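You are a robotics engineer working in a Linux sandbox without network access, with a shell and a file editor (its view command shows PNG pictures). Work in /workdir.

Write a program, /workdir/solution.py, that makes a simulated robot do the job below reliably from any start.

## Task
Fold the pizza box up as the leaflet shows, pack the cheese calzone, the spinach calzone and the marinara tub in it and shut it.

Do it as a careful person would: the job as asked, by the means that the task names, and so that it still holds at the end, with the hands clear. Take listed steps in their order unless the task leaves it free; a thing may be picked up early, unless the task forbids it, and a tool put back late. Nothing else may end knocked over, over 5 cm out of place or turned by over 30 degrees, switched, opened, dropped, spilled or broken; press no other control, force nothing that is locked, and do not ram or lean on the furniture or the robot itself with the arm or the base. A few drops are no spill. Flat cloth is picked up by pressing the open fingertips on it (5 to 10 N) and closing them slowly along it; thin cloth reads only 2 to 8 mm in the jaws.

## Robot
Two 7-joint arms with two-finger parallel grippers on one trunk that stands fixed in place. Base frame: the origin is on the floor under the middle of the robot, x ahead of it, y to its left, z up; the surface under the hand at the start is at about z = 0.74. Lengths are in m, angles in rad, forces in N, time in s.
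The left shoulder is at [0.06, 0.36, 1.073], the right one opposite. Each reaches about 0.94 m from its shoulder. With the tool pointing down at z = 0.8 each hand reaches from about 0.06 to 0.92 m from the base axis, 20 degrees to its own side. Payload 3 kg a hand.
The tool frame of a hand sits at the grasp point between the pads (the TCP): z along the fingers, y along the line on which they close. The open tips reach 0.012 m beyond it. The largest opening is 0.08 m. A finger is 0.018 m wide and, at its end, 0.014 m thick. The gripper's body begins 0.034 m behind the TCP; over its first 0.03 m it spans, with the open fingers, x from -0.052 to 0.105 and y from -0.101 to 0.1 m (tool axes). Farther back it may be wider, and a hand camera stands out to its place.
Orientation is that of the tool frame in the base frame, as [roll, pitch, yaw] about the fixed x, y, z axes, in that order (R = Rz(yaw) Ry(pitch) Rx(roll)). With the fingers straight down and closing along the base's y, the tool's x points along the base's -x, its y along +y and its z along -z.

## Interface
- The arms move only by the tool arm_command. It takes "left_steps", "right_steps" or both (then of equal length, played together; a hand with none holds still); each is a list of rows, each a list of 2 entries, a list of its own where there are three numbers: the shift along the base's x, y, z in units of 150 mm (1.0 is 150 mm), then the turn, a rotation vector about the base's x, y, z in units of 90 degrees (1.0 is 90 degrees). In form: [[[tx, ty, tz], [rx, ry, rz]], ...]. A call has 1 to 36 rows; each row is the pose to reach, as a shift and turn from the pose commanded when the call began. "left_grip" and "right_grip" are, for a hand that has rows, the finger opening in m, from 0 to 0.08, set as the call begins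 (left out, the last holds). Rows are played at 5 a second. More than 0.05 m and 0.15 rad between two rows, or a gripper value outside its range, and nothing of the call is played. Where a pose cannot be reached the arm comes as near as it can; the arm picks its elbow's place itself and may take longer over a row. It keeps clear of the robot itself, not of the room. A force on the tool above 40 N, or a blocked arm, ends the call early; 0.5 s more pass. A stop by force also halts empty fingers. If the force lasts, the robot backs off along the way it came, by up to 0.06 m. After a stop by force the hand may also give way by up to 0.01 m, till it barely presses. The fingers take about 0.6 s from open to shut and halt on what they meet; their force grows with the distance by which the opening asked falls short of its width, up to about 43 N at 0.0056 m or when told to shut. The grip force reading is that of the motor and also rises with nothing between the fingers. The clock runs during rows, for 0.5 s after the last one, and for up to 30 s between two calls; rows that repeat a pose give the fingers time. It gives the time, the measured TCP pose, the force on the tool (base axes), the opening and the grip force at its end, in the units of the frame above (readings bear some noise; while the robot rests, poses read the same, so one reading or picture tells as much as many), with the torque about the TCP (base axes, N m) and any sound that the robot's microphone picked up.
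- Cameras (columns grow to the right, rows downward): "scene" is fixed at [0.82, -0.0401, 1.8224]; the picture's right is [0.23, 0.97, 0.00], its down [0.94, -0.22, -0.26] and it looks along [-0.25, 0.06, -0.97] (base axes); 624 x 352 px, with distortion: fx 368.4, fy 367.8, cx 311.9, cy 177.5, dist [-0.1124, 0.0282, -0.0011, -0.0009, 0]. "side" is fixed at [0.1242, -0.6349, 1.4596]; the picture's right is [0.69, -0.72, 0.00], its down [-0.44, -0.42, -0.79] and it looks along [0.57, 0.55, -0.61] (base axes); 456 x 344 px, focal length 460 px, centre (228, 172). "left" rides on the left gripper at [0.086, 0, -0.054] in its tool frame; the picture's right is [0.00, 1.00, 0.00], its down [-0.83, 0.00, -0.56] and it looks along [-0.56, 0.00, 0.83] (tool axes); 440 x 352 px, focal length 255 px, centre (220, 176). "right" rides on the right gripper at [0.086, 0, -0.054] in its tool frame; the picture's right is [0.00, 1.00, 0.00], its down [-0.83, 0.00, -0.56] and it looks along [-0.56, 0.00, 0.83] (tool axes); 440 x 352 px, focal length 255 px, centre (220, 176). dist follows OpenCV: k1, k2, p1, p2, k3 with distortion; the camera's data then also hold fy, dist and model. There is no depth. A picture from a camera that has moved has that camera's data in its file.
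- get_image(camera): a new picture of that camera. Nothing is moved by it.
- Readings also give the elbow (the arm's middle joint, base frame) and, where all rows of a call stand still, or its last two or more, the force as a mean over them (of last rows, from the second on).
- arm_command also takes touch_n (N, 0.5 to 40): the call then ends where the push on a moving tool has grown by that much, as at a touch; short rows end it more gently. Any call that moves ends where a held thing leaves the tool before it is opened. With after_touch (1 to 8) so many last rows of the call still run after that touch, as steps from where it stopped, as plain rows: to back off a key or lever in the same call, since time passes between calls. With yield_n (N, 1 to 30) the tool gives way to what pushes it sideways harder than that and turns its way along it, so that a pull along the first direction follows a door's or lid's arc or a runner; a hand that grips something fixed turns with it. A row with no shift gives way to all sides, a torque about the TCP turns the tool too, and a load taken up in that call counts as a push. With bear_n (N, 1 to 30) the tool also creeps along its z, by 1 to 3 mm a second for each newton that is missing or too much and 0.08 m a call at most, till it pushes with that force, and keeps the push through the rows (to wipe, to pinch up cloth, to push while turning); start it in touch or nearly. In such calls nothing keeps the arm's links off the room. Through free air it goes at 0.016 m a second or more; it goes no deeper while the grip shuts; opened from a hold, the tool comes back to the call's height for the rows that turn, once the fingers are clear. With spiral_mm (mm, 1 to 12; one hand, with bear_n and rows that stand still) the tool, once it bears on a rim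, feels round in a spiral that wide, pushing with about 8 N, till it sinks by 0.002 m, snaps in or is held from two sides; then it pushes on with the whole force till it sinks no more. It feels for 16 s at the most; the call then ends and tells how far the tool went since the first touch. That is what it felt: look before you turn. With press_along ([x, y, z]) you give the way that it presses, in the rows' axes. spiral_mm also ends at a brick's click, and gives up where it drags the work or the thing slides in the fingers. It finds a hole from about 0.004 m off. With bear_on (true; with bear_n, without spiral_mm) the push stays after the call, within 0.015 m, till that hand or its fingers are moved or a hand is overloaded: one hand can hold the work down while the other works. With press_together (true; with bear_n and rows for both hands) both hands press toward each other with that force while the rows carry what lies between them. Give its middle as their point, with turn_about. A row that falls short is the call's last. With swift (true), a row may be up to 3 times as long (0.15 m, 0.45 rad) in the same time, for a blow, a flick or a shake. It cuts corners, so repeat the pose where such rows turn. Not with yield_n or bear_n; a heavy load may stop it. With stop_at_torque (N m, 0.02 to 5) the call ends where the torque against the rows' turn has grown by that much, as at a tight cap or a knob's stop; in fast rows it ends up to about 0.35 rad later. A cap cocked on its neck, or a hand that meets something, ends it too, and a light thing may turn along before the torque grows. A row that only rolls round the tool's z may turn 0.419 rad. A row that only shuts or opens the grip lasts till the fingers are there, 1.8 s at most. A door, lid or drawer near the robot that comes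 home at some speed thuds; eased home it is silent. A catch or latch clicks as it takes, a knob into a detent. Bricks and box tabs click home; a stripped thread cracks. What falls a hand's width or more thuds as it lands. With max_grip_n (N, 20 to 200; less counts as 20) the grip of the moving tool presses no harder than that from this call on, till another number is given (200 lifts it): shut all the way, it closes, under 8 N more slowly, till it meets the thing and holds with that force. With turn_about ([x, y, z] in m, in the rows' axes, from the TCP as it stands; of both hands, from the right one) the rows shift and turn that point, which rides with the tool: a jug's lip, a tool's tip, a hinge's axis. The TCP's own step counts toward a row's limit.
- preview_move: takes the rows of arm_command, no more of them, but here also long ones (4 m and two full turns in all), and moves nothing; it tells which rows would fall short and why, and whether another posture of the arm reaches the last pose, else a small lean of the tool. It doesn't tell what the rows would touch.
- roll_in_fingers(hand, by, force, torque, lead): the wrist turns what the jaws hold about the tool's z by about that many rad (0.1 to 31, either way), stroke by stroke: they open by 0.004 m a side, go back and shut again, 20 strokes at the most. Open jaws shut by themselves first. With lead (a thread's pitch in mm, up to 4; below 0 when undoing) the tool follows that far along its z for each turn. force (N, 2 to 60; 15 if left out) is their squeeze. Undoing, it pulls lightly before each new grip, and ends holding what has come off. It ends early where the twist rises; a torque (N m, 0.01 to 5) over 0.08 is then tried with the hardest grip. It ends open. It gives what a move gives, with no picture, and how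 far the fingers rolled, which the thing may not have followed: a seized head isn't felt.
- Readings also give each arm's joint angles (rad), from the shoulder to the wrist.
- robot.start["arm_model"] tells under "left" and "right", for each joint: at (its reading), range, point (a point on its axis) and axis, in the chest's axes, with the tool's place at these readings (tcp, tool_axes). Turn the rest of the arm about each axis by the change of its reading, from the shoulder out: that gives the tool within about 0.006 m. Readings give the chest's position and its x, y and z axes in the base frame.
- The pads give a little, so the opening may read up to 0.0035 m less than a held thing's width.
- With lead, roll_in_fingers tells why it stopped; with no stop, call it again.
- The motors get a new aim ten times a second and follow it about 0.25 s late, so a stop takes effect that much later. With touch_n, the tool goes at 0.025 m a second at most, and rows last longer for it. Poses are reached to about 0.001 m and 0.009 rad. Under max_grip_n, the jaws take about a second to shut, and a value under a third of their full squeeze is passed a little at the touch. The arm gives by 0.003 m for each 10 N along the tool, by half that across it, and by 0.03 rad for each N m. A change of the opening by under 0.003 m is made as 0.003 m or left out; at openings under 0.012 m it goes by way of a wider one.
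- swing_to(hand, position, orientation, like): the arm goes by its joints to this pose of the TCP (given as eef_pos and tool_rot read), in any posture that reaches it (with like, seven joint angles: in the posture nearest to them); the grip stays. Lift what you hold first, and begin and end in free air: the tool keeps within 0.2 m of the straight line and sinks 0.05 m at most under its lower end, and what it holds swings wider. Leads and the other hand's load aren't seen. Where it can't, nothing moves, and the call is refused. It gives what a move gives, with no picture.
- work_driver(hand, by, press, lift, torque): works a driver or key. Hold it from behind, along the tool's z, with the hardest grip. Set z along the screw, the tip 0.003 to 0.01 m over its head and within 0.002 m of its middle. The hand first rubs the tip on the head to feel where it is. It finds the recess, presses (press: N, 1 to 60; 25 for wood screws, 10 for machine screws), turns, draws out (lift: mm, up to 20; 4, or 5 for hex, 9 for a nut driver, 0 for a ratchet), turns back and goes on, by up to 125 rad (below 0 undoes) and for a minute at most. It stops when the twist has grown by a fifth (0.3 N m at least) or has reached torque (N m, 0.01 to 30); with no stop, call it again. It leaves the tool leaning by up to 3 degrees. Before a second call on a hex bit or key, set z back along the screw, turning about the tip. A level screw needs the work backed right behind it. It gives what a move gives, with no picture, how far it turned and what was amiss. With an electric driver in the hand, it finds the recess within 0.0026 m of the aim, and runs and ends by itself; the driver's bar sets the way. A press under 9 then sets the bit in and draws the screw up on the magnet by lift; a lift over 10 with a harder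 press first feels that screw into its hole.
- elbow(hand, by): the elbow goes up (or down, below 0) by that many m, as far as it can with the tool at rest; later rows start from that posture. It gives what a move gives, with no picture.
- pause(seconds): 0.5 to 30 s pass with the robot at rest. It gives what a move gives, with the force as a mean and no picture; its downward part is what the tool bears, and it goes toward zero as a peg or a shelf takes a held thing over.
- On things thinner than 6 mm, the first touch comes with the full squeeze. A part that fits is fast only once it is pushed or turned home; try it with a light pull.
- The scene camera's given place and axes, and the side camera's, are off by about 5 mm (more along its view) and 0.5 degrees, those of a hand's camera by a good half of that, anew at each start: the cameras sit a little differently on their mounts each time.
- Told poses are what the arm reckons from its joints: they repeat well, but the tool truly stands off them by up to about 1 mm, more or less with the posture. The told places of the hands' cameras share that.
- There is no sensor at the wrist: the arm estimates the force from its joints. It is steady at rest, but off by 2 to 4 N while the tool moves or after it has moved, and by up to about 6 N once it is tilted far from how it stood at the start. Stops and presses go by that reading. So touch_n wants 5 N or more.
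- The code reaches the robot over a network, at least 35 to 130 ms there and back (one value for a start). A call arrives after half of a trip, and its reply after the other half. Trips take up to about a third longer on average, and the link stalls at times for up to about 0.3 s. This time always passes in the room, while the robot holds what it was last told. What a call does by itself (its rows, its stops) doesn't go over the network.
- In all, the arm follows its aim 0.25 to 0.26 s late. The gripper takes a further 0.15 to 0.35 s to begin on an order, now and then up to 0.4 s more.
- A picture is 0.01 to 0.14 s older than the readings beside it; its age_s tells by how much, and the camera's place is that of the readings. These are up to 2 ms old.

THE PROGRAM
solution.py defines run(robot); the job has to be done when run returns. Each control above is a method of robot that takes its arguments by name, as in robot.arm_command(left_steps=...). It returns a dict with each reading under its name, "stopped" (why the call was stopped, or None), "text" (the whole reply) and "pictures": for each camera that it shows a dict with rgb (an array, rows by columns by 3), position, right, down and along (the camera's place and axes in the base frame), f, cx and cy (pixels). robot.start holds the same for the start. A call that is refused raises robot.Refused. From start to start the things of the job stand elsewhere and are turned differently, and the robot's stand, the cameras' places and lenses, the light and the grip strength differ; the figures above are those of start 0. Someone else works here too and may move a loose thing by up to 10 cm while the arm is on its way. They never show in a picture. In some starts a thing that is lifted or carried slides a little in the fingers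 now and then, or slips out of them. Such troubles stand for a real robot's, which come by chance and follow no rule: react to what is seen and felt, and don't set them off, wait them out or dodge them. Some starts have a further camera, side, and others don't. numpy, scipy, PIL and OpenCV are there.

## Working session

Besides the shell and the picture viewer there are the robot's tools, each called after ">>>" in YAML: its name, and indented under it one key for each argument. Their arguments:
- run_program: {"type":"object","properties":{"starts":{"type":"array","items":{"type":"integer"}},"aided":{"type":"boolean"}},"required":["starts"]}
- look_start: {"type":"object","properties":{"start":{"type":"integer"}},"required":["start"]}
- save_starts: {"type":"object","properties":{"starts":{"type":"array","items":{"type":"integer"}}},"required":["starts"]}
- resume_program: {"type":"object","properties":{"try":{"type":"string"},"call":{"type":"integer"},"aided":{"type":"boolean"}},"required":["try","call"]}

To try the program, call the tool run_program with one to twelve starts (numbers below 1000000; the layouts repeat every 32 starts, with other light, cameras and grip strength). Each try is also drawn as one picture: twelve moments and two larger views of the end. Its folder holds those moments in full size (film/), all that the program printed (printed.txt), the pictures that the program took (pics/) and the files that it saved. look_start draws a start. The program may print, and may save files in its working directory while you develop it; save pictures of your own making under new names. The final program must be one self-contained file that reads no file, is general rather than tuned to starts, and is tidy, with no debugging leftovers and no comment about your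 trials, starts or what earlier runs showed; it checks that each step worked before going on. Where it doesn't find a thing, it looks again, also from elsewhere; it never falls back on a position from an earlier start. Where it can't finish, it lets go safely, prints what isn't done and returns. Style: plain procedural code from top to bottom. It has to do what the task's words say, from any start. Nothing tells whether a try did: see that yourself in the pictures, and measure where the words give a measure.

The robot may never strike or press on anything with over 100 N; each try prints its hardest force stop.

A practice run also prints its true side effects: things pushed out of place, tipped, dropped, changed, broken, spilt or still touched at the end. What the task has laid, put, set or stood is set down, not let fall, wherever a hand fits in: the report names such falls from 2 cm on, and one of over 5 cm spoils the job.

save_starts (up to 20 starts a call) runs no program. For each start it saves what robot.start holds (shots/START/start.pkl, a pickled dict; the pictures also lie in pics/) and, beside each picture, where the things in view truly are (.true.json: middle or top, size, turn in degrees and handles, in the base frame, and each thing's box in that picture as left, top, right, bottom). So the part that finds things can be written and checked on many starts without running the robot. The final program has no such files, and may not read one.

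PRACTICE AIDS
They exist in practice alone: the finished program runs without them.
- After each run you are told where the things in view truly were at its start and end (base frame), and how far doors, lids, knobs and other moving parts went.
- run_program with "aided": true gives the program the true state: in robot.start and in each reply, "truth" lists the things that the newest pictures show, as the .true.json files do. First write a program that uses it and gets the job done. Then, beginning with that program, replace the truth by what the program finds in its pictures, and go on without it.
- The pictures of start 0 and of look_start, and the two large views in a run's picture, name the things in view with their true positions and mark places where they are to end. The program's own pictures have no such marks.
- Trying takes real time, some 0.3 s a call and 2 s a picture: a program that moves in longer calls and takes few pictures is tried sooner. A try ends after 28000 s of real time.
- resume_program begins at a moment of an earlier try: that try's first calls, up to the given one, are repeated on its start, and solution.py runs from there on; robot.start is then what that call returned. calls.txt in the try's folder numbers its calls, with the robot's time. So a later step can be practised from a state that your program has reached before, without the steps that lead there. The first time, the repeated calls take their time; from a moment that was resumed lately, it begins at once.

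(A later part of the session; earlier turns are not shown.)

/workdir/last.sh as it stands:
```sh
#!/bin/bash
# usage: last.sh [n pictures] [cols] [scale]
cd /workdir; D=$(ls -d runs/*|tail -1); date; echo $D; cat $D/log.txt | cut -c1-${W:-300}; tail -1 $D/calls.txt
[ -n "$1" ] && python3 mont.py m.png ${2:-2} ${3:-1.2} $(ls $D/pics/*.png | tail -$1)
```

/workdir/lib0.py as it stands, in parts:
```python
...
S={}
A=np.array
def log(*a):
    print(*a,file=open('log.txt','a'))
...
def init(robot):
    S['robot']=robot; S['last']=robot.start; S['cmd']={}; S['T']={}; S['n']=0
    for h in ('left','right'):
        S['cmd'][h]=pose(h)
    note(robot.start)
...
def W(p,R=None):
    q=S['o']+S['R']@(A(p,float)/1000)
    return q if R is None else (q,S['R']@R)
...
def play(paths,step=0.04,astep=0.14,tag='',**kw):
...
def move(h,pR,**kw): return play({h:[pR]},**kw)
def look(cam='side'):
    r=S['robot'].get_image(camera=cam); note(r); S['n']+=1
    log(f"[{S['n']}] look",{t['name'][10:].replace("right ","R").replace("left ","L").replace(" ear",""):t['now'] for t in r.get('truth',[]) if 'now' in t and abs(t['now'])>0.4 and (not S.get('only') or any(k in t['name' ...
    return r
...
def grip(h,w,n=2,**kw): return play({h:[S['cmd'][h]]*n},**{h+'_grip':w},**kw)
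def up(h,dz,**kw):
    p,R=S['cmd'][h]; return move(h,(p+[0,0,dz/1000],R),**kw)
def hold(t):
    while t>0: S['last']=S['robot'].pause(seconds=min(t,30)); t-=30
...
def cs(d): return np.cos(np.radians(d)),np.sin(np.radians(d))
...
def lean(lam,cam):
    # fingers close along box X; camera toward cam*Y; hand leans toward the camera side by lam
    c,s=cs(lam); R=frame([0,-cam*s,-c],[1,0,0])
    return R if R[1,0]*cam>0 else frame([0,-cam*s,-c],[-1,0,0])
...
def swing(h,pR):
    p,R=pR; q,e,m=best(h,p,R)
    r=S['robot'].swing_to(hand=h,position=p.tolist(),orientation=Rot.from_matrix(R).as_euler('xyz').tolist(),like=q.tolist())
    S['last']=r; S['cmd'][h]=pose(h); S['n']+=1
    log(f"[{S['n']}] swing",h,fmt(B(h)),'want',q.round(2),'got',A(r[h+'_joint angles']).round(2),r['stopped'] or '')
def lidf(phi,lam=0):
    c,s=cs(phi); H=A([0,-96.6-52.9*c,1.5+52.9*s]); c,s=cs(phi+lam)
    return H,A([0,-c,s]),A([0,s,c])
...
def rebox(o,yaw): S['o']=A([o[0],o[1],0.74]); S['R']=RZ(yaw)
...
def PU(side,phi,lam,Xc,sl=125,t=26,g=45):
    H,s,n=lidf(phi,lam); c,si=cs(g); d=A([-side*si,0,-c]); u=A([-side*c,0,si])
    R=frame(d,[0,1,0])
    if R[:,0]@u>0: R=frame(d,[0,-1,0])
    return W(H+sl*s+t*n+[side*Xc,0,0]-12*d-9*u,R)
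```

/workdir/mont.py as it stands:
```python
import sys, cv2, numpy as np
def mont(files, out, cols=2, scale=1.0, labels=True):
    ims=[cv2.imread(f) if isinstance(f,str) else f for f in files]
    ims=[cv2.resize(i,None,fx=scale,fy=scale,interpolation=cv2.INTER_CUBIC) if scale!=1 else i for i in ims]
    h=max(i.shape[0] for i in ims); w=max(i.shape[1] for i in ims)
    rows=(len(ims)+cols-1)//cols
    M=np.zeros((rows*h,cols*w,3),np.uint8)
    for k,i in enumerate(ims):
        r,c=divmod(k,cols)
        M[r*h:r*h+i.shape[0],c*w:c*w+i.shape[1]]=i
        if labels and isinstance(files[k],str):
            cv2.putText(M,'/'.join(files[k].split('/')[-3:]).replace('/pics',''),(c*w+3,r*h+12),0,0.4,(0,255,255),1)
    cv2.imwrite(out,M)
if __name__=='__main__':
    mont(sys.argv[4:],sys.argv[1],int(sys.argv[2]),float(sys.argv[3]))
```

```bash
cd /workdir; W=230 ./last.sh; D=$(ls -d runs/*|tail -1); python3 mont.py m.png 4 0.75 $(ls $D/pics/*.png | sed -n '4,15p')
```

```text
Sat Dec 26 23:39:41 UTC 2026
runs/032_start27
[1] look {'Rside': 88.6, 'Rback': 83.5, 'Rlid wing': 54.8, 'Rfront': 89.6, 'back wall': 33.6, 'wall top': 78.9, 'inner wall': 100.2, 'front wall': 89.6, 'lid': -0.6, 'Lback': 83.5, 'Lside': 88.6} [([0.55, -0.031, 0.741], 90.0, 0)]
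[2]  L(-224.7 -47.6 120.2) F(0.8 2.1 1.5) op69.7/0.1  
[3]  L(-224.7 -47.3 21.4) F(1.4 2.8 1.5) op69.7/0.0  
[4]  L(-225.1 -46.9 21.3) F(1.0 2.5 1.6) op45.6/4.7  
[5]  L(-225.3 -46.8 105.8) F(-1.1 1.1 0.0) op45.6/4.5  
[6]  L(-41.9 -26.5 109.5) F(-2.0 1.4 1.7) op45.6/3.8  
[7]  L(-42.0 -26.2 33.1) F(-1.5 2.2 1.6) op45.6/4.4  
[8]  L(-42.0 -25.9 24.7) F(-0.9 1.4 1.4) op45.6/4.5  
[9]  L(-42.1 -26.0 24.7) F(-0.9 1.4 2.2) op53.6/0.1  
[10]  L(-42.0 -25.8 114.2) F(-0.3 2.8 0.9) op53.6/0.1  
[11] look {'back wall': 33.5, 'Rlid wing': 54.8} [([0.55, -0.028, 0.741], 90.0, 0)]
{'name': 'cheese calzone', 'centre': [0.525, 0.012, 0.756], 'size': [0.104, 0.046, 0.026], 'yaw': 0.0, 'tilt': 0, 'foot_top_z': [0.743, 0.769]}
[12]  L(-185.0 138.1 120.1) F(0.4 1.3 1.1) op69.5/0.1  
[13]  L(-184.9 138.3 22.0) F(-0.1 1.2 2.2) op69.5/0.0  
[14]  L(-185.1 138.3 21.8) F(-0.4 1.1 1.9) op40.9/21.3 stopped in row 4 (left hand): the held thing left the tool;  
[15]  L(-185.0 137.9 106.0) F(-0.1 2.0 1.4) op44.3/0.0  
[16]  L(42.2 -26.4 108.7) F(-0.4 2.6 0.0) op44.3/0.0  
[17]  L(42.1 -25.9 32.7) F(0.3 1.7 1.1) op44.3/0.0  
[18]  L(41.9 -26.5 24.1) F(0.1 2.3 1.7) op44.3/0.1  
[19]  L(41.9 -26.4 24.2) F(0.1 2.4 1.7) op53.3/0.1  
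[20]  L(41.4 -26.2 114.2) F(1.1 0.7 0.9) op53.3/0.0  
[21] look {'back wall': 32.9, 'Llid wing': 54.7} [([0.55, -0.035, 0.741], 90.0, 0)]
{'name': 'spinach calzone', 'centre': [0.688, 0.154, 0.753], 'size': [0.104, 0.046, 0.026], 'yaw': 103.0, 'tilt': 0, 'foot_top_z': [0.74, 0.766]}
[22]  L(-64.5 220.3 119.5) F(-0.2 1.5 0.8) op70.3/0.0  
[23]  L(-63.9 220.6 23.8) F(-1.1 1.3 1.5) op70.3/0.0  
[24]  L(-63.9 220.6 23.9) F(-1.0 1.5 1.2) op52.7/18.7  
[25]  L(-64.3 220.9 107.8) F(-0.3 1.9 0.7) op52.7/18.9  
[26]  L(-0.5 49.9 112.2) F(-1.4 -0.5 0.4) op52.7/19.0  
[27]  L(0.6 50.0 36.3) F(0.2 1.4 1.1) op52.7/19.3  
[28]  L(0.2 49.3 27.4) F(0.4 1.7 1.0) op52.7/18.5  
[29]  L(0.1 49.3 27.4) F(0.4 1.7 1.5) op59.6/0.1  
[30]  L(-0.5 49.6 117.0) F(-0.8 1.1 2.5) op59.6/0.0  
[31] look {'back wall': 32.9, 'lid': -1.3} [([0.55, -0.035, 0.741], 90.0, 0)]
{'name': 'marinara tub', 'centre': [0.6, -0.032, 0.757], 'size': [0.054, 0.054, 0.029], 'yaw': 139.0, 'tilt': 0, 'foot_top_z': [0.743, 0.772]}
[32]  L(-149.9 -0.0 220.0) F(0.2 0.9 1.4) op59.6/0.1 r(568.6 -129.3 309.8) F(1.9 -1.2 -0.8) op39.7/0.1  
[33] swing left (-215.6 -230.9 123.8) want [ 0.31 -0.17  0.06  2.97  1.58  0.73 -2.64] got [ 0.3  -0.18  0.07  2.98  1.58  0.73 -2.64] 
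[34] swing right (214.4 -230.2 124.1) want [ 0.17 -0.21 -0.07  3.01  1.33  0.79 -2.66] got [ 0.2  -0.22 -0.09  3.01  1.32  0.79 -2.65] 
[35]  L(-139.2 -229.9 123.7) F(0.1 2.0 -0.8) op0.0/25.1 R(140.5 -230.9 122.8) F(1.9 -0.9 -1.6) op0.0/24.7  
[36] look {'Llid wing': 54.7, 'Rlid wing': 54.8, 'lid': -1.3, 'lid flap': 60.5, 'back wall': 32.9} [([0.55, -0.035, 0.741], 90.0, 0)]
[37]  L(-106.4 -216.7 137.0) F(-0.9 1.9 1.7) op0.0/24.8 R(107.1 -217.2 136.2) F(3.2 -1.4 -1.7) op0.0/24.2  
[38] look {'Llid wing': 87.1, 'Rlid wing': 85.0, 'lid flap': 60.5, 'back wall': 34.9} [([0.551, -0.033, 0.741], 90.0, 0)]
[39]  L(-106.8 -59.4 178.2) F(0.4 2.1 0.5) op0.0/25.0 R(108.0 -59.8 177.3) F(1.5 -1.2 -0.7) op0.0/24.9  
[40] look {'Rlid wing': 85.4, 'Llid wing': 85.0, 'lid': 6.8, 'lid flap': 60.5, 'back wall': 80.2} [([0.555, -0.032, 0.741], 90.0, 0)]
[41]  L(-106.8 -5.3 145.3) F(-1.6 1.4 2.1) op0.0/24.2 R(108.0 -6.0 145.2) F(1.7 -1.3 -0.1) op0.0/24.3  
[42] look {'Llid wing': 85.1, 'Rlid wing': 85.7, 'lid': 19.2, 'lid flap': 60.5, 'back wall': 90.5} [([0.556, -0.031, 0.741], 90.0, 0)]
[43]  L(-98.7 5.0 134.2) F(-2.2 1.6 2.6) op0.0/24.9 R(99.5 4.0 133.4) F(4.2 -1.1 0.9) op0.0/25.6  
[44] look {'Llid wing': 95.8, 'Rlid wing': 96.3, 'lid': 26.2, 'lid flap': 60.5, 'back wall': 90.3} [([0.557, -0.032, 0.741], 90.0, 0)]
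[45] look {'Llid wing': 95.8, 'Rlid wing': 96.3, 'lid': 26.2, 'lid flap': 60.5, 'back wall': 90.3} [([0.557, -0.032, 0.741], 90.0, 0)]
[46]  L(-98.5 28.1 81.6) F(-0.7 2.4 0.9) op0.0/25.2 R(99.7 27.3 81.1) F(3.4 -1.3 0.1) op0.0/24.5  
[47] look {'Rlid wing': 96.6, 'Llid wing': 95.6, 'lid': 55.3, 'lid flap': 60.5, 'back wall': 90.5} [([0.555, -0.031, 0.741], 90.0, 0)]
[48] look {'Rlid wing': 96.4, 'Llid wing': 95.6, 'lid': 55.4, 'lid flap': 60.5, 'back wall': 90.5} [([0.555, -0.031, 0.741], 90.0, 0)]
[49]  L(-114.0 28.5 81.6) F(-0.5 2.5 1.3) op0.0/25.4 R(115.0 28.2 81.5) F(-0.3 -0.5 -0.7) op0.0/24.8  
[50] look {'Rlid wing': 86.5, 'Llid wing': 86.5, 'lid': 55.2, 'lid flap': 60.5, 'back wall': 90.4} [([0.555, -0.031, 0.741], 90.0, 0)]
[51] look {'Rlid wing': 86.5, 'Llid wing': 86.5, 'lid': 55.2, 'lid flap': 60.5, 'back wall': 90.4} [([0.555, -0.031, 0.741], 90.0, 0)]
[52] look {'Rlid wing': 86.5, 'Llid wing': 86.5, 'lid': 55.2, 'lid flap': 60.5, 'back wall': 90.4} [([0.555, -0.031, 0.741], 90.0, 0)]
389 895.2 s pause
```

View /workdir/m.png

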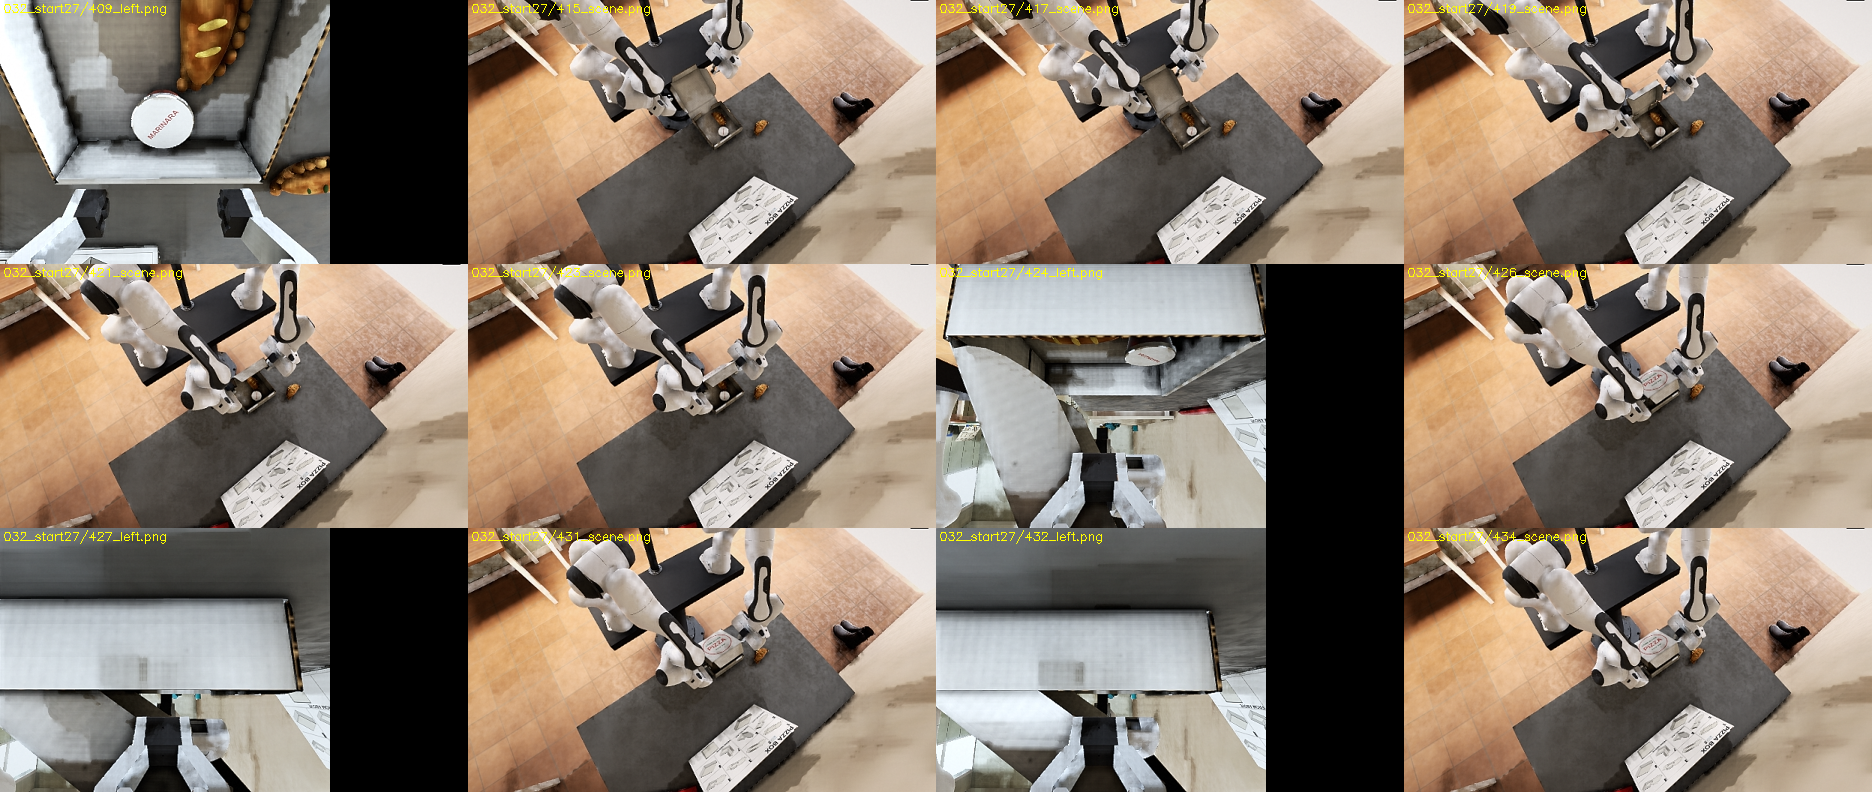

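```bash
cd /workdir; cp e1.py stageJ.py
D=runs/032_start27; grep -A22 '^14 ' $D/full.txt | head -30; sed -n '344,348p' $D/calls.txt; ls $D/film; python3 mont.py m.png 3 1 $(ls $D/pics/*.png | sed -n '2,4p')
```

```text
14 t: 788.8
left_eef_pos: [0.6883, 0.1541, 0.7618]
left_tool_rot: [3.141, 0.002, 1.794]
left_contact_force: [1.1, 0.4, 1.9]
left_mean force: [1.36, 0.32, 1.99]
left_ft_torque: [-0.01, -0.13, 0.13]
left_opening: 0.0409
left_finger_force: 21.3
left_joint angles: [-0.063, 0.86, 0.41, 1.707, -0.501, 0.679, -0.731]
left_elbow: [0.3509, 0.3451, 1.2209]
right_eef_pos: [0.4206, -0.5998, 1.0497]
right_tool_rot: [3.142, -0.003, -2.096]
right_contact_force: [-0.5, -2.9, -1.4]
right_mean force: [-0.53, -2.94, -1.44]
right_ft_torque: [0.2, 0.08, -0.11]
right_opening: 0.0397
right_finger_force: 0.0
right_joint angles: [-0.161, -0.349, -0.408, 2.47, -0.166, 1.002, -1.501]
right_elbow: [0.018, -0.3861, 1.3962]
left joints allow a turn about the tool's z of: [3.142, -3.665]
chest position: [-0.0002, 0.0, 1.073]
chest axes: [[1.0, 0.0, 0.0], [0.0, 1.0, 0.0], [0.0, 0.0, 1.0]]
stopped in row 4 (left hand): the held thing left the tool; the commanded pose is now the measured one
344 785.8 s arm_command
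345 787.3 s arm_command
346 788.8 s arm_command
347 790.0 s arm_command
348 792.7 s arm_command
00_641s.png
01_692s.png
02_736s.png
03_811s.png
04_822s.png
05_825s.png
06_829s.png
07_831s.png
08_833s.png
09_873s.png
10_894s.png
11_895s.png
```

View /workdir/m.png

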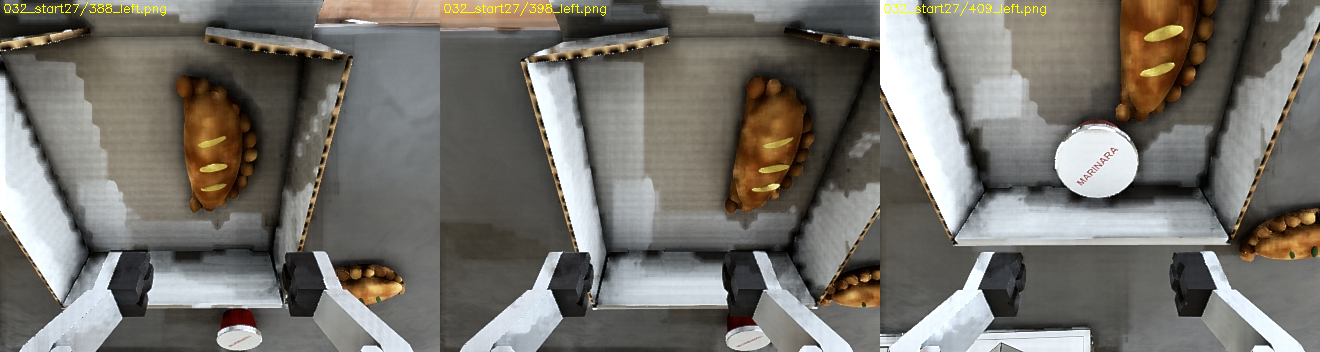

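```bash
cd /workdir; cat > e1.py <<'E'
def run(robot):
    init(robot); rebox((0.55,-0.031),-90); S['only']=('zz',); h='left'
    look(h)
    for z in (0,-4):
        up(h,z)
        for w in (52,48,45,42,39): grip(h,w/1000,3)
        look(h); log(S['T']['spinach calzone'])
        grip(h,0.07,4); grip(h,0.0443,4); hold(1); grip(h,0.0443,2); look(h); grip(h,0.07,4)
    grip(h,0.043,5); up(h,20); look(h); log(S['T']['spinach calzone']); up(h,-20); grip(h,0.07,4); up(h,80); look(h)
E
cat lib0.py e1.py > solution.py
```

```text
(no output)
```

>>> resume_program:
  try: "032_start27"
  call: 345
  aided: true

```text
start 27: the program ran to its end; ended at 825 s after 34 calls; force stops 0; side effects: none; picture: runs/033_start27/film.png
truly, at the start (base frame, m): pizza box middle [0.569, -0.17, 0.741], turned -179.0 degrees; cheese calzone middle [0.502, 0.194, 0.753], turned 73.0 degrees; pizza box inside top [0.569, -0.172, 0.743], turned -179.0 degrees; spinach calzone middle [0.688, 0.154, 0.753], turned 103.0 degrees; marinara tub middle [0.771, 0.033, 0.754], turned 139.0 degrees; pizza box right side middle [0.451, -0.172, 0.741], turned to -0.0 degrees (shut 90.0, open 0.0); pizza box right back ear middle [0.452, -0.294, 0.741], turned to 0.0 degrees (shut 90.0, open 0.0); pizza box back wall middle [0.571, -0.293, 0.741], turned to -0.0 degrees (shut 90.0, open 0.0); pizza box right front ear middle [0.45, -0.049, 0.741], turned to -0.0 degrees (shut 90.0, open 0.0); pizza box front wall middle [0.568, -0.047, 0.741], turned to -0.0 degrees (shut 90.0, open 0.0); pizza box left side middle [0.687, -0.169, 0.741], turned to 0.0 degrees (shut 90.0, open 0.0); pizza box left back ear middle [0.689, -0.291, 0.741], turned to 0.0 degrees (shut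 90.0, open 0.0); pizza box lid middle [0.572, -0.411, 0.741], turned to 0.0 degrees (shut 90.0, open 0.0); pizza box right lid wing middle [0.464, -0.416, 0.741], turned to 0.0 degrees (shut 90.0, open 0.0); pizza box wall top middle [0.567, -0.017, 0.741], turned to -0.0 degrees (shut 90.0, open 0.0); pizza box inner wall middle [0.567, 0.012, 0.741], turned to -0.0 degrees (shut 90.0, open 0.0)
truly, at the end (base frame, m): pizza box middle [0.55, -0.028, 0.741], turned 90.0 degrees; cheese calzone middle [0.525, 0.012, 0.756], turned 0.0 degrees; pizza box inside top [0.548, -0.028, 0.743], turned 90.0 degrees; spinach calzone middle [0.688, 0.153, 0.753], turned 103.0 degrees; marinara tub middle [0.771, 0.033, 0.754], turned 139.0 degrees; pizza box right front ear middle [0.644, 0.035, 0.769], turned to 89.6 degrees (shut 90.0, open 0.0); pizza box right side middle [0.55, 0.065, 0.768], turned to 88.6 degrees (shut 90.0, open 0.0); pizza box wall top middle [0.643, -0.028, 0.795], turned to 78.9 degrees (shut 90.0, open 0.0); pizza box front wall middle [0.647, -0.028, 0.768], turned to 89.6 degrees (shut 90.0, open 0.0); pizza box inner wall middle [0.64, -0.028, 0.77], turned to 100.2 degrees (shut 90.0, open 0.0); pizza box right back ear middle [0.454, 0.036, 0.769], turned to 83.5 degrees (shut 90.0, open 0.0); pizza box left side middle [0.55, -0.12, 0.768], turned to 88.6 degrees (shut 90.0, open 0.0); pizza box back wall middle [0.431, -0.027, 0.756], turned to 33.5 degrees (shut 90.0, open 0.0); pizza box left back ear middle [0.453, -0.09, 0.769], turned to 83.5 degrees (shut 90.0, open 0.0); pizza box right lid wing middle [0.339, 0.072, 0.837], turned to 54.8 degrees (shut 90.0, open 0.0); pizza box lid middle [0.332, -0.027, 0.82], turned to -0.8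 degrees (shut 90.0, open 0.0)
truly, parts that move: pizza box right side turns from 90 (shut) to 0 (open) degrees: -0 at the start, -0 to 88.6 on the way, 88.6 at the end; pizza box right back ear turns from 90 (shut) to 0 (open) degrees: 0 at the start, 0 to 83.5 on the way, 83.5 at the end; pizza box back wall turns from 90 (shut) to 0 (open) degrees: -0 at the start, -0 to 33.6 on the way, 33.5 at the end; pizza box right front ear turns from 90 (shut) to 0 (open) degrees: -0 at the start, -0 to 89.6 on the way, 89.6 at the end; pizza box front wall turns from 90 (shut) to 0 (open) degrees: -0 at the start, -0 to 89.6 on the way, 89.6 at the end; pizza box left side turns from 90 (shut) to 0 (open) degrees: 0 at the start, 0 to 88.6 on the way, 88.6 at the end; pizza box left back ear turns from 90 (shut) to 0 (open) degrees: 0 at the start, 0 to 83.5 on the way, 83.5 at the end; pizza box lid turns from 90 (shut) to 0 (open) degrees: 0 at the start, -0.8 to 0 on the way, -0.8 at the end
```

```bash
cd /workdir; W=150 ./last.sh 7 4 0.9
```

```text
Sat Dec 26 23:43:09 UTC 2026
runs/033_start27
[1] look {'Rside': 88.6, 'front wall': 89.6, 'inner wall': 100.2, 'wall top': 78.9, 'Rback': 83.5, 'Lside': 88.6, 'back wall': 33.5, 'Lback': 83.5, 'R
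[2]  L(-185.4 138.1 21.7) F(-0.3 1.3 2.0) op69.5/0.1  
[3]  L(-185.4 138.1 21.7) F(-0.3 1.2 2.0) op51.7/0.1  
[4]  L(-185.4 138.1 21.7) F(-0.3 1.2 2.0) op47.7/0.1  
[5]  L(-185.4 138.1 21.7) F(-0.3 1.5 2.0) op45.1/1.6  
[6]  L(-184.5 137.4 21.7) F(-0.2 1.7 1.4) op43.5/7.4  
[7]  L(-185.4 138.3 21.5) F(-0.1 1.5 0.7) op42.2/15.9  
[8] look {'Rside': 88.6, 'front wall': 89.6, 'inner wall': 100.2, 'wall top': 78.9, 'Rback': 83.5, 'Lside': 88.6, 'back wall': 33.5, 'Lback': 83.5, 'R
{'name': 'spinach calzone', 'centre': [0.688, 0.154, 0.753], 'size': [0.104, 0.046, 0.026], 'yaw': 103.0, 'tilt': 0, 'foot_top_z': [0.74, 0.766]}
[9]  L(-185.1 138.1 21.5) F(0.4 1.7 -0.5) op70.3/0.1  
[10]  L(-185.1 138.1 21.5) F(0.2 1.9 -0.5) op44.9/2.3  
[11]  L(-185.1 138.1 21.5) F(0.3 1.8 -0.5) op44.9/1.8  
[12] look {'Rside': 88.6, 'front wall': 89.6, 'inner wall': 100.2, 'wall top': 78.9, 'Rback': 83.5, 'Lside': 88.6, 'back wall': 33.5, 'Lback': 83.5, '
[13]  L(-185.1 138.1 21.6) F(0.3 1.8 -0.5) op69.9/0.1  
[14]  L(-185.2 138.1 17.2) F(-0.4 1.9 2.9) op69.9/0.0  
[15]  L(-185.2 138.2 17.3) F(-0.5 1.9 3.0) op52.1/0.1  
[16]  L(-185.2 138.2 17.3) F(-0.5 1.8 3.0) op48.1/0.0  
[17]  L(-185.2 138.2 17.2) F(-0.6 1.9 3.0) op45.4/1.6  
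[18]  L(-185.2 138.1 17.2) F(-0.5 1.7 3.0) op43.7/6.9  
[19]  L(-185.2 138.2 17.2) F(-0.5 1.9 2.9) op42.6/15.6  
[20] look {'Rside': 88.6, 'front wall': 89.6, 'inner wall': 100.2, 'wall top': 78.9, 'Rback': 83.5, 'Lside': 88.6, 'back wall': 33.5, 'Lback': 83.5, '
{'name': 'spinach calzone', 'centre': [0.688, 0.153, 0.753], 'size': [0.104, 0.046, 0.026], 'yaw': 103.0, 'tilt': 0, 'foot_top_z': [0.74, 0.766]}
[21]  L(-185.2 138.2 17.2) F(-0.5 1.8 2.9) op69.5/0.0  
[22]  L(-185.2 138.1 17.1) F(-0.4 1.7 3.0) op44.5/0.7  
[23]  L(-185.2 138.2 17.1) F(-0.4 1.7 2.9) op44.5/0.4  
[24] look {'Rside': 88.6, 'front wall': 89.6, 'inner wall': 100.2, 'wall top': 78.9, 'Rback': 83.5, 'Lside': 88.6, 'back wall': 33.5, 'Lback': 83.5, '
[25]  L(-185.2 138.2 17.1) F(-0.5 1.8 2.9) op69.5/0.1  
[26]  L(-185.2 138.2 17.1) F(-0.5 1.9 3.0) op43.7/3.4  
[27]  L(-185.5 137.5 36.6) F(1.9 0.7 0.6) op43.7/3.3  
[28] look {'Rside': 88.6, 'front wall': 89.6, 'wall top': 78.9, 'inner wall': 100.2, 'Rback': 83.5, 'Lside': 88.6, 'back wall': 33.5, 'Lback': 83.5, '
{'name': 'spinach calzone', 'centre': [0.688, 0.154, 0.773], 'size': [0.104, 0.046, 0.026], 'yaw': 103.0, 'tilt': 0, 'foot_top_z': [0.76, 0.786]}
[29]  L(-184.6 138.4 17.7) F(1.1 0.8 -0.2) op43.7/3.1  
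[30]  L(-184.8 138.4 17.3) F(0.5 0.8 0.4) op69.5/0.0  
[31]  L(-185.7 137.7 97.1) F(1.4 2.9 0.7) op69.5/0.0  
[32] look {'Rfront': 89.6, 'Rside': 88.6, 'wall top': 78.9, 'front wall': 89.6, 'inner wall': 100.2, 'Rback': 83.5, 'Lside': 88.6, 'back wall': 33.5, 
379 825.4 s get_image
```

View /workdir/m.png

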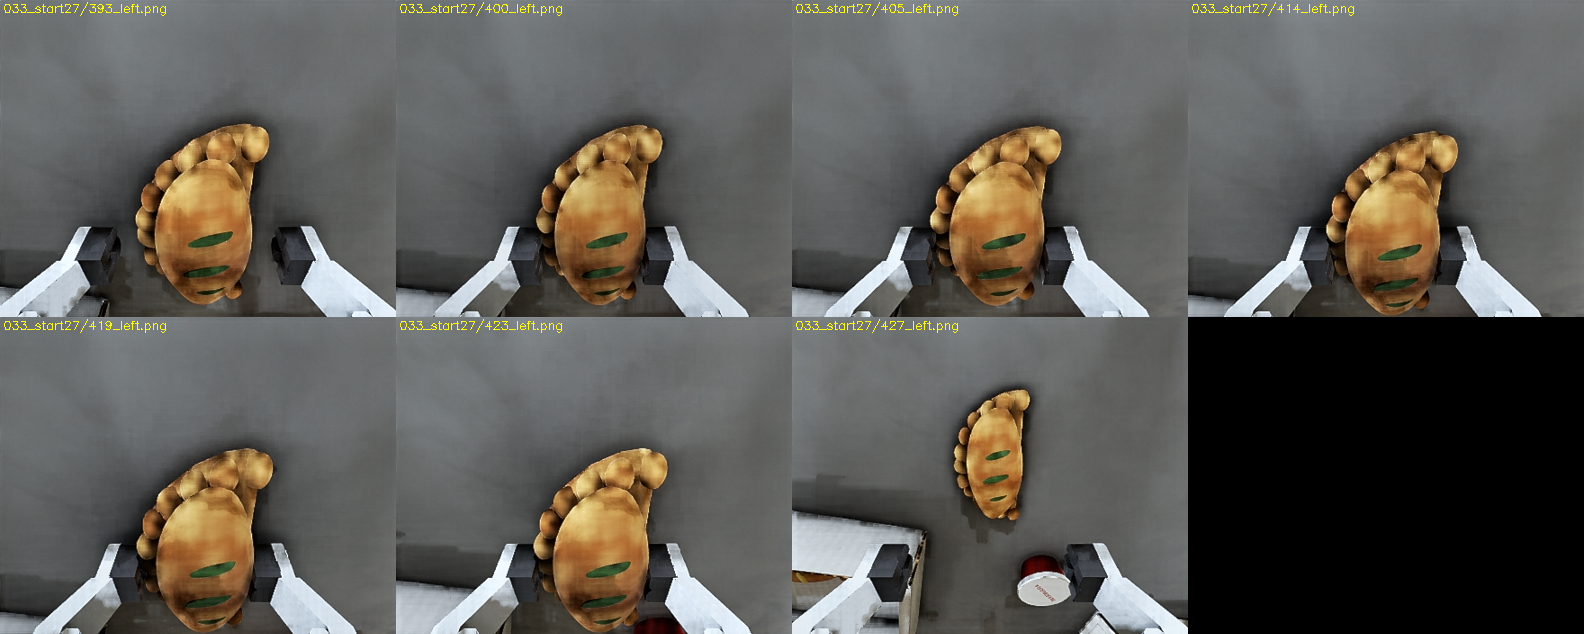

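```bash
cd /workdir; cat > e1.py <<'E'
def run(robot):
    init(robot); rebox((0.55,-0.031),-90); S['only']=('zz',); h='left'
    grip(h,0.0443,4)
    for k in range(3):
        r=robot.pause(seconds=0.5); log(r['left_opening'],r['left_finger_force'])
    for w in (52,48,45,42): grip(h,w/1000,3)
    for dx in (3,-3,0):
        grip(h,0.07,4); p,R=S['cmd'][h]; move(h,(p+R[:,1]*dx/1000,R)); grip(h,0.0435,4); grip(h,0.0435,2)
    for dx in (3,-3,0):
        grip(h,0.07,4); p,R=S['cmd'][h]; move(h,(p+R[:,1]*dx/1000,R)); grip(h,0.049,4); grip(h,0.0435,4)
    raise SystemExit
E
cat lib0.py e1.py > solution.py
```

```text
(no output)
```

>>> resume_program:
  try: "032_start27"
  call: 345
  aided: false

```text
start 27: the program ran to its end; ended at 831 s after 32 calls; force stops 0; side effects: calzone is still touched; picture: runs/034_start27/film.png
truly, at the start (base frame, m): pizza box middle [0.569, -0.17, 0.741], turned -179.0 degrees; cheese calzone middle [0.502, 0.194, 0.753], turned 73.0 degrees; pizza box inside top [0.569, -0.172, 0.743], turned -179.0 degrees; spinach calzone middle [0.688, 0.154, 0.753], turned 103.0 degrees; marinara tub middle [0.771, 0.033, 0.754], turned 139.0 degrees; pizza box right side middle [0.451, -0.172, 0.741], turned to -0.0 degrees (shut 90.0, open 0.0); pizza box right back ear middle [0.452, -0.294, 0.741], turned to 0.0 degrees (shut 90.0, open 0.0); pizza box back wall middle [0.571, -0.293, 0.741], turned to -0.0 degrees (shut 90.0, open 0.0); pizza box right front ear middle [0.45, -0.049, 0.741], turned to -0.0 degrees (shut 90.0, open 0.0); pizza box front wall middle [0.568, -0.047, 0.741], turned to -0.0 degrees (shut 90.0, open 0.0); pizza box left side middle [0.687, -0.169, 0.741], turned to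 0.0 degrees (shut 90.0, open 0.0); pizza box left back ear middle [0.689, -0.291, 0.741], turned to 0.0 degrees (shut 90.0, open 0.0); pizza box lid middle [0.572, -0.411, 0.741], turned to 0.0 degrees (shut 90.0, open 0.0); pizza box right lid wing middle [0.464, -0.416, 0.741], turned to 0.0 degrees (shut 90.0, open 0.0); pizza box wall top middle [0.567, -0.017, 0.741], turned to -0.0 degrees (shut 90.0, open 0.0); pizza box inner wall middle [0.567, 0.012, 0.741], turned to -0.0 degrees (shut 90.0, open 0.0)
truly, at the end (base frame, m): pizza box middle [0.55, -0.028, 0.741], turned 90.0 degrees; cheese calzone middle [0.525, 0.012, 0.756], turned 0.0 degrees; pizza box inside top [0.548, -0.028, 0.743], turned 90.0 degrees; spinach calzone middle [0.688, 0.154, 0.753], turned 102.0 degrees; marinara tub middle [0.771, 0.033, 0.754], turned 139.0 degrees; pizza box right front ear middle [0.644, 0.035, 0.769], turned to 89.6 degrees (shut 90.0, open 0.0); pizza box right side middle [0.55, 0.065, 0.768], turned to 88.6 degrees (shut 90.0, open 0.0); pizza box front wall middle [0.647, -0.028, 0.768], turned to 89.6 degrees (shut 90.0, open 0.0); pizza box inner wall middle [0.64, -0.028, 0.77], turned to 100.2 degrees (shut 90.0, open 0.0); pizza box wall top middle [0.643, -0.028, 0.795], turned to 78.9 degrees (shut 90.0, open 0.0); pizza box right back ear middle [0.454, 0.036, 0.769], turned to 83.5 degrees (shut 90.0, open 0.0); pizza box left side middle [0.55, -0.12, 0.768], turned to 88.6 degrees (shut 90.0, open 0.0); pizza box back wall middle [0.431, -0.027, 0.756], turned to 33.5 degrees (shut 90.0, open 0.0); pizza box left back ear middle [0.453, -0.09, 0.769], turned to 83.5 degrees (shut 90.0, open 0.0); pizza box right lid wing middle [0.339,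 0.072, 0.837], turned to 54.8 degrees (shut 90.0, open 0.0); pizza box lid middle [0.332, -0.027, 0.82], turned to -0.8 degrees (shut 90.0, open 0.0)
truly, parts that move: pizza box right side turns from 90 (shut) to 0 (open) degrees: -0 at the start, -0 to 88.6 on the way, 88.6 at the end; pizza box right back ear turns from 90 (shut) to 0 (open) degrees: 0 at the start, 0 to 83.5 on the way, 83.5 at the end; pizza box back wall turns from 90 (shut) to 0 (open) degrees: -0 at the start, -0 to 33.5 on the way, 33.5 at the end; pizza box right front ear turns from 90 (shut) to 0 (open) degrees: -0 at the start, -0 to 89.6 on the way, 89.6 at the end; pizza box front wall turns from 90 (shut) to 0 (open) degrees: -0 at the start, -0 to 89.6 on the way, 89.6 at the end; pizza box left side turns from 90 (shut) to 0 (open) degrees: 0 at the start, 0 to 88.6 on the way, 88.6 at the end; pizza box left back ear turns from 90 (shut) to 0 (open) degrees: 0 at the start, 0 to 83.5 on the way, 83.5 at the end; pizza box lid turns from 90 (shut) to 0 (open) degrees: 0 at the start, -0.8 to 0 on the way, -0.8 at the end
```

```bash
cd /workdir; W=150 ./last.sh
```

```text
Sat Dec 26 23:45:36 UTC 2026
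runs/034_start27
[1]  L(-185.1 138.2 21.7) F(-0.4 1.1 1.9) op40.9/20.7 stopped in row 4 (left hand): the held thing left the tool;  
0.0447 1.0
0.0447 1.1
0.0447 0.9
[2]  L(-185.1 138.2 21.7) F(-0.3 1.3 1.9) op51.7/0.0  
[3]  L(-185.1 138.2 21.7) F(-0.3 1.2 1.9) op47.7/0.1  
[4]  L(-185.1 138.2 21.7) F(-0.3 1.4 1.9) op44.9/0.2  
[5]  L(-185.2 138.2 21.7) F(-0.4 1.2 1.9) op43.3/3.8  
[6]  L(-185.2 138.2 21.7) F(-0.3 1.4 2.0) op70.1/0.1  
[7]  L(-185.8 140.8 21.5) F(0.7 0.8 2.1) op70.1/0.2  
[8]  L(-185.7 140.8 21.5) F(0.6 0.9 2.3) op44.1/2.6  
[9]  L(-185.7 140.8 21.5) F(0.7 0.9 2.3) op44.1/2.8  
[10]  L(-185.7 140.8 21.6) F(0.6 0.8 2.1) op69.9/0.2  
[11]  L(-185.1 138.2 21.6) F(1.7 1.7 2.5) op69.9/0.0  
[12]  L(-185.1 138.3 21.8) F(1.7 1.3 2.8) op44.1/0.8  
[13]  L(-185.1 138.3 21.8) F(1.6 1.4 2.8) op44.1/0.9  
[14]  L(-185.1 138.3 21.8) F(1.5 1.5 2.6) op69.9/0.1  
[15]  L(-185.1 138.3 21.8) F(1.6 1.5 2.7) op69.9/0.0  
[16]  L(-185.1 138.4 21.8) F(1.5 1.7 2.7) op42.6/4.4  
[17]  L(-185.1 138.4 21.8) F(1.5 1.6 2.7) op42.6/4.4  
[18]  L(-185.1 138.4 21.8) F(1.6 1.5 2.6) op69.7/0.1  
[19]  L(-186.0 140.7 21.8) F(2.1 1.7 2.4) op69.7/0.0  
[20]  L(-185.6 141.2 21.8) F(2.0 1.5 2.3) op48.7/0.0  
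[21]  L(-185.7 141.4 21.9) F(1.9 1.7 2.4) op42.6/4.8  
[22]  L(-185.7 141.4 22.0) F(2.1 1.5 2.3) op69.5/0.0  
[23]  L(-185.1 138.4 21.9) F(1.0 2.0 1.6) op69.5/0.1  
[24]  L(-185.1 138.5 21.9) F(0.9 2.0 1.5) op48.5/0.1  
[25]  L(-185.1 138.4 21.9) F(0.9 1.9 1.7) op43.9/1.0  
[26]  L(-185.0 138.5 22.0) F(0.9 2.0 1.5) op69.9/0.1  
[27]  L(-185.0 138.5 22.0) F(0.9 2.0 1.5) op69.9/0.0  
[28]  L(-185.1 138.5 22.0) F(0.9 2.0 1.6) op48.9/0.0  
[29]  L(-185.1 138.5 22.0) F(0.8 2.2 1.5) op42.6/4.6  
377 831.2 s arm_command
```

```bash
cd /workdir
cat > e1.py <<'E'
def run(robot):
    init(robot); rebox((0.555,-0.031),-90); S['only']=('lid','wall'); S['both']=1
    H=('left','right'); SD={'left':-1,'right':1}
    play({h:[PU(SD[h],89,68,140),PU(SD[h],89,30,190)] for h in H})
    Rb=lean(0,-1); Rf=lean(12,1)
    swing('right',W([120,-150,200],Rb)); swing('left',W([-100,110,230],Rf))
    play({'right':[W([30,-125,130],Rb),W([30,-120,47],Rb)]}); move('right',W([30,-108,47],Rb),step=0.005)
    def tip(Y,z,X=-30): return W(A([X,Y,z])-12*Rf[:,2]+9*Rf[:,0],Rf)
    def top(th,sl): H,s,n=lidf(90,90-th); p=H+sl*s-1.5*n; return tip(p[1]-9,p[2]-1+2)
    def fl(th,f,r=19):
        H,s,n=lidf(90,90-th); c,si=cs(f); d=c*s+si*n; m=c*n-si*s; p=H+183.1*s+r*d-1.5*m; return tip(p[1],p[2])
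    h='left'
    play({h:[top(48,150),top(37,150)]}); look(h); play({h:[top(x,150) for x in (30,25,20)]},step=0.008); look(h)
    play({h:[top(32,150),fl(28,40,25),fl(22,55)]}); look(h)
    play({h:[fl(20,f) for f in np.linspace(60,114,8)]}); look(h); look('side')
    play({h:[fl(th,114-(20-th)*0.6) for th in np.linspace(20,9,8)]}); look(h); look('side')
    p,R=S['cmd'][h]; move(h,(p+S['R']@[0,0.012,0.003],R),step=0.004); up(h,45); look(h)
    play({h:[top(20,160),top(10,160)]}); move(h,top(0,160),step=0.004); look(h); move(h,top(-3,160),touch_n=6); look(h); hold(30)
    up(h,80); look(h); move('right',W([30,-125,47],Rb),step=0.005); up('right',120); look(h); hold(30); look('side'); look(h); hold(0.5)
E
cat lib0.py e1.py > solution.py
```

```text
(no output)
```

>>> resume_program:
  try: "032_start27"
  call: 389
  aided: true

```text
start 27: the program ran to its end; ended at 991 s after 35 calls; force stops 0; side effects: none; picture: runs/035_start27/film.png
truly, at the start (base frame, m): pizza box middle [0.569, -0.17, 0.741], turned -179.0 degrees; cheese calzone middle [0.502, 0.194, 0.753], turned 73.0 degrees; pizza box inside top [0.569, -0.172, 0.743], turned -179.0 degrees; spinach calzone middle [0.688, 0.154, 0.753], turned 103.0 degrees; marinara tub middle [0.771, 0.033, 0.754], turned 139.0 degrees; pizza box right side middle [0.451, -0.172, 0.741], turned to -0.0 degrees (shut 90.0, open 0.0); pizza box right back ear middle [0.452, -0.294, 0.741], turned to 0.0 degrees (shut 90.0, open 0.0); pizza box back wall middle [0.571, -0.293, 0.741], turned to -0.0 degrees (shut 90.0, open 0.0); pizza box right front ear middle [0.45, -0.049, 0.741], turned to -0.0 degrees (shut 90.0, open 0.0); pizza box front wall middle [0.568, -0.047, 0.741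], turned to -0.0 degrees (shut 90.0, open 0.0); pizza box left side middle [0.687, -0.169, 0.741], turned to 0.0 degrees (shut 90.0, open 0.0); pizza box left back ear middle [0.689, -0.291, 0.741], turned to 0.0 degrees (shut 90.0, open 0.0); pizza box lid middle [0.572, -0.411, 0.741], turned to 0.0 degrees (shut 90.0, open 0.0); pizza box right lid wing middle [0.464, -0.416, 0.741], turned to 0.0 degrees (shut 90.0, open 0.0); pizza box wall top middle [0.567, -0.017, 0.741], turned to -0.0 degrees (shut 90.0, open 0.0); pizza box inner wall middle [0.567, 0.012, 0.741], turned to -0.0 degrees (shut 90.0, open 0.0)
truly, at the end (base frame, m): spinach calzone middle [0.688, 0.154, 0.753], turned 103.0 degrees; pizza box wall top middle [0.647, -0.018, 0.795], turned to 79.0 degrees (shut 90.0, open 0.0); pizza box inner wall middle [0.643, -0.018, 0.77], turned to 100.1 degrees (shut 90.0, open 0.0); pizza box lid middle [0.548, -0.025, 0.791], turned to 92.1 degrees (shut 90.0, open 0.0); pizza box front wall middle [0.65, -0.018, 0.768], turned to 89.6 degrees (shut 90.0, open 0.0); pizza box back wall middle [0.457, -0.031, 0.768], turned to 89.9 degrees (shut 90.0, open 0.0); pizza box right lid wing middle [0.545, 0.063, 0.77], turned to 88.0 degrees (shut 90.0, open 0.0); pizza box right side middle [0.547, 0.067, 0.768], turned to 89.5 degrees (shut 90.0, open 0.0); pizza box left lid wing middle [0.557, -0.112, 0.77], turned to 88.0 degrees (shut 90.0, open 0.0); pizza box left side middle [0.56, -0.116, 0.768], turned to 89.5 degrees (shut 90.0, open 0.0); box leaflet middle [0.985, -0.248, 0.873], turned -87.0 degrees
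truly, parts that move: pizza box right side turns from 90 (shut) to 0 (open) degrees: -0 at the start, -0 to 89.5 on the way, 89.5 at the end; pizza box right back ear turns from 90 (shut) to 0 (open) degrees: 0 at the start, 0 to 90 on the way, 89.6 at the end; pizza box back wall turns from 90 (shut) to 0 (open) degrees: -0 at the start, -0 to 90.5 on the way, 89.9 at the end; pizza box right front ear turns from 90 (shut) to 0 (open) degrees: -0 at the start, -0 to 89.7 on the way, 89.7 at the end; pizza box front wall turns from 90 (shut) to 0 (open) degrees: -0 at the start, -0 to 89.6 on the way, 89.6 at the end; pizza box left side turns from 90 (shut) to 0 (open) degrees: 0 at the start, 0 to 89.5 on the way, 89.5 at the end; pizza box left back ear turns from 90 (shut) to 0 (open) degrees: 0 at the start, 0 to 90 on the way, 89.6 at the end; pizza box lid turns from 90 (shut) to 0 (open) degrees: 0 at the start, -1.3 to 92.1 on the way, 92.1 at the end
```

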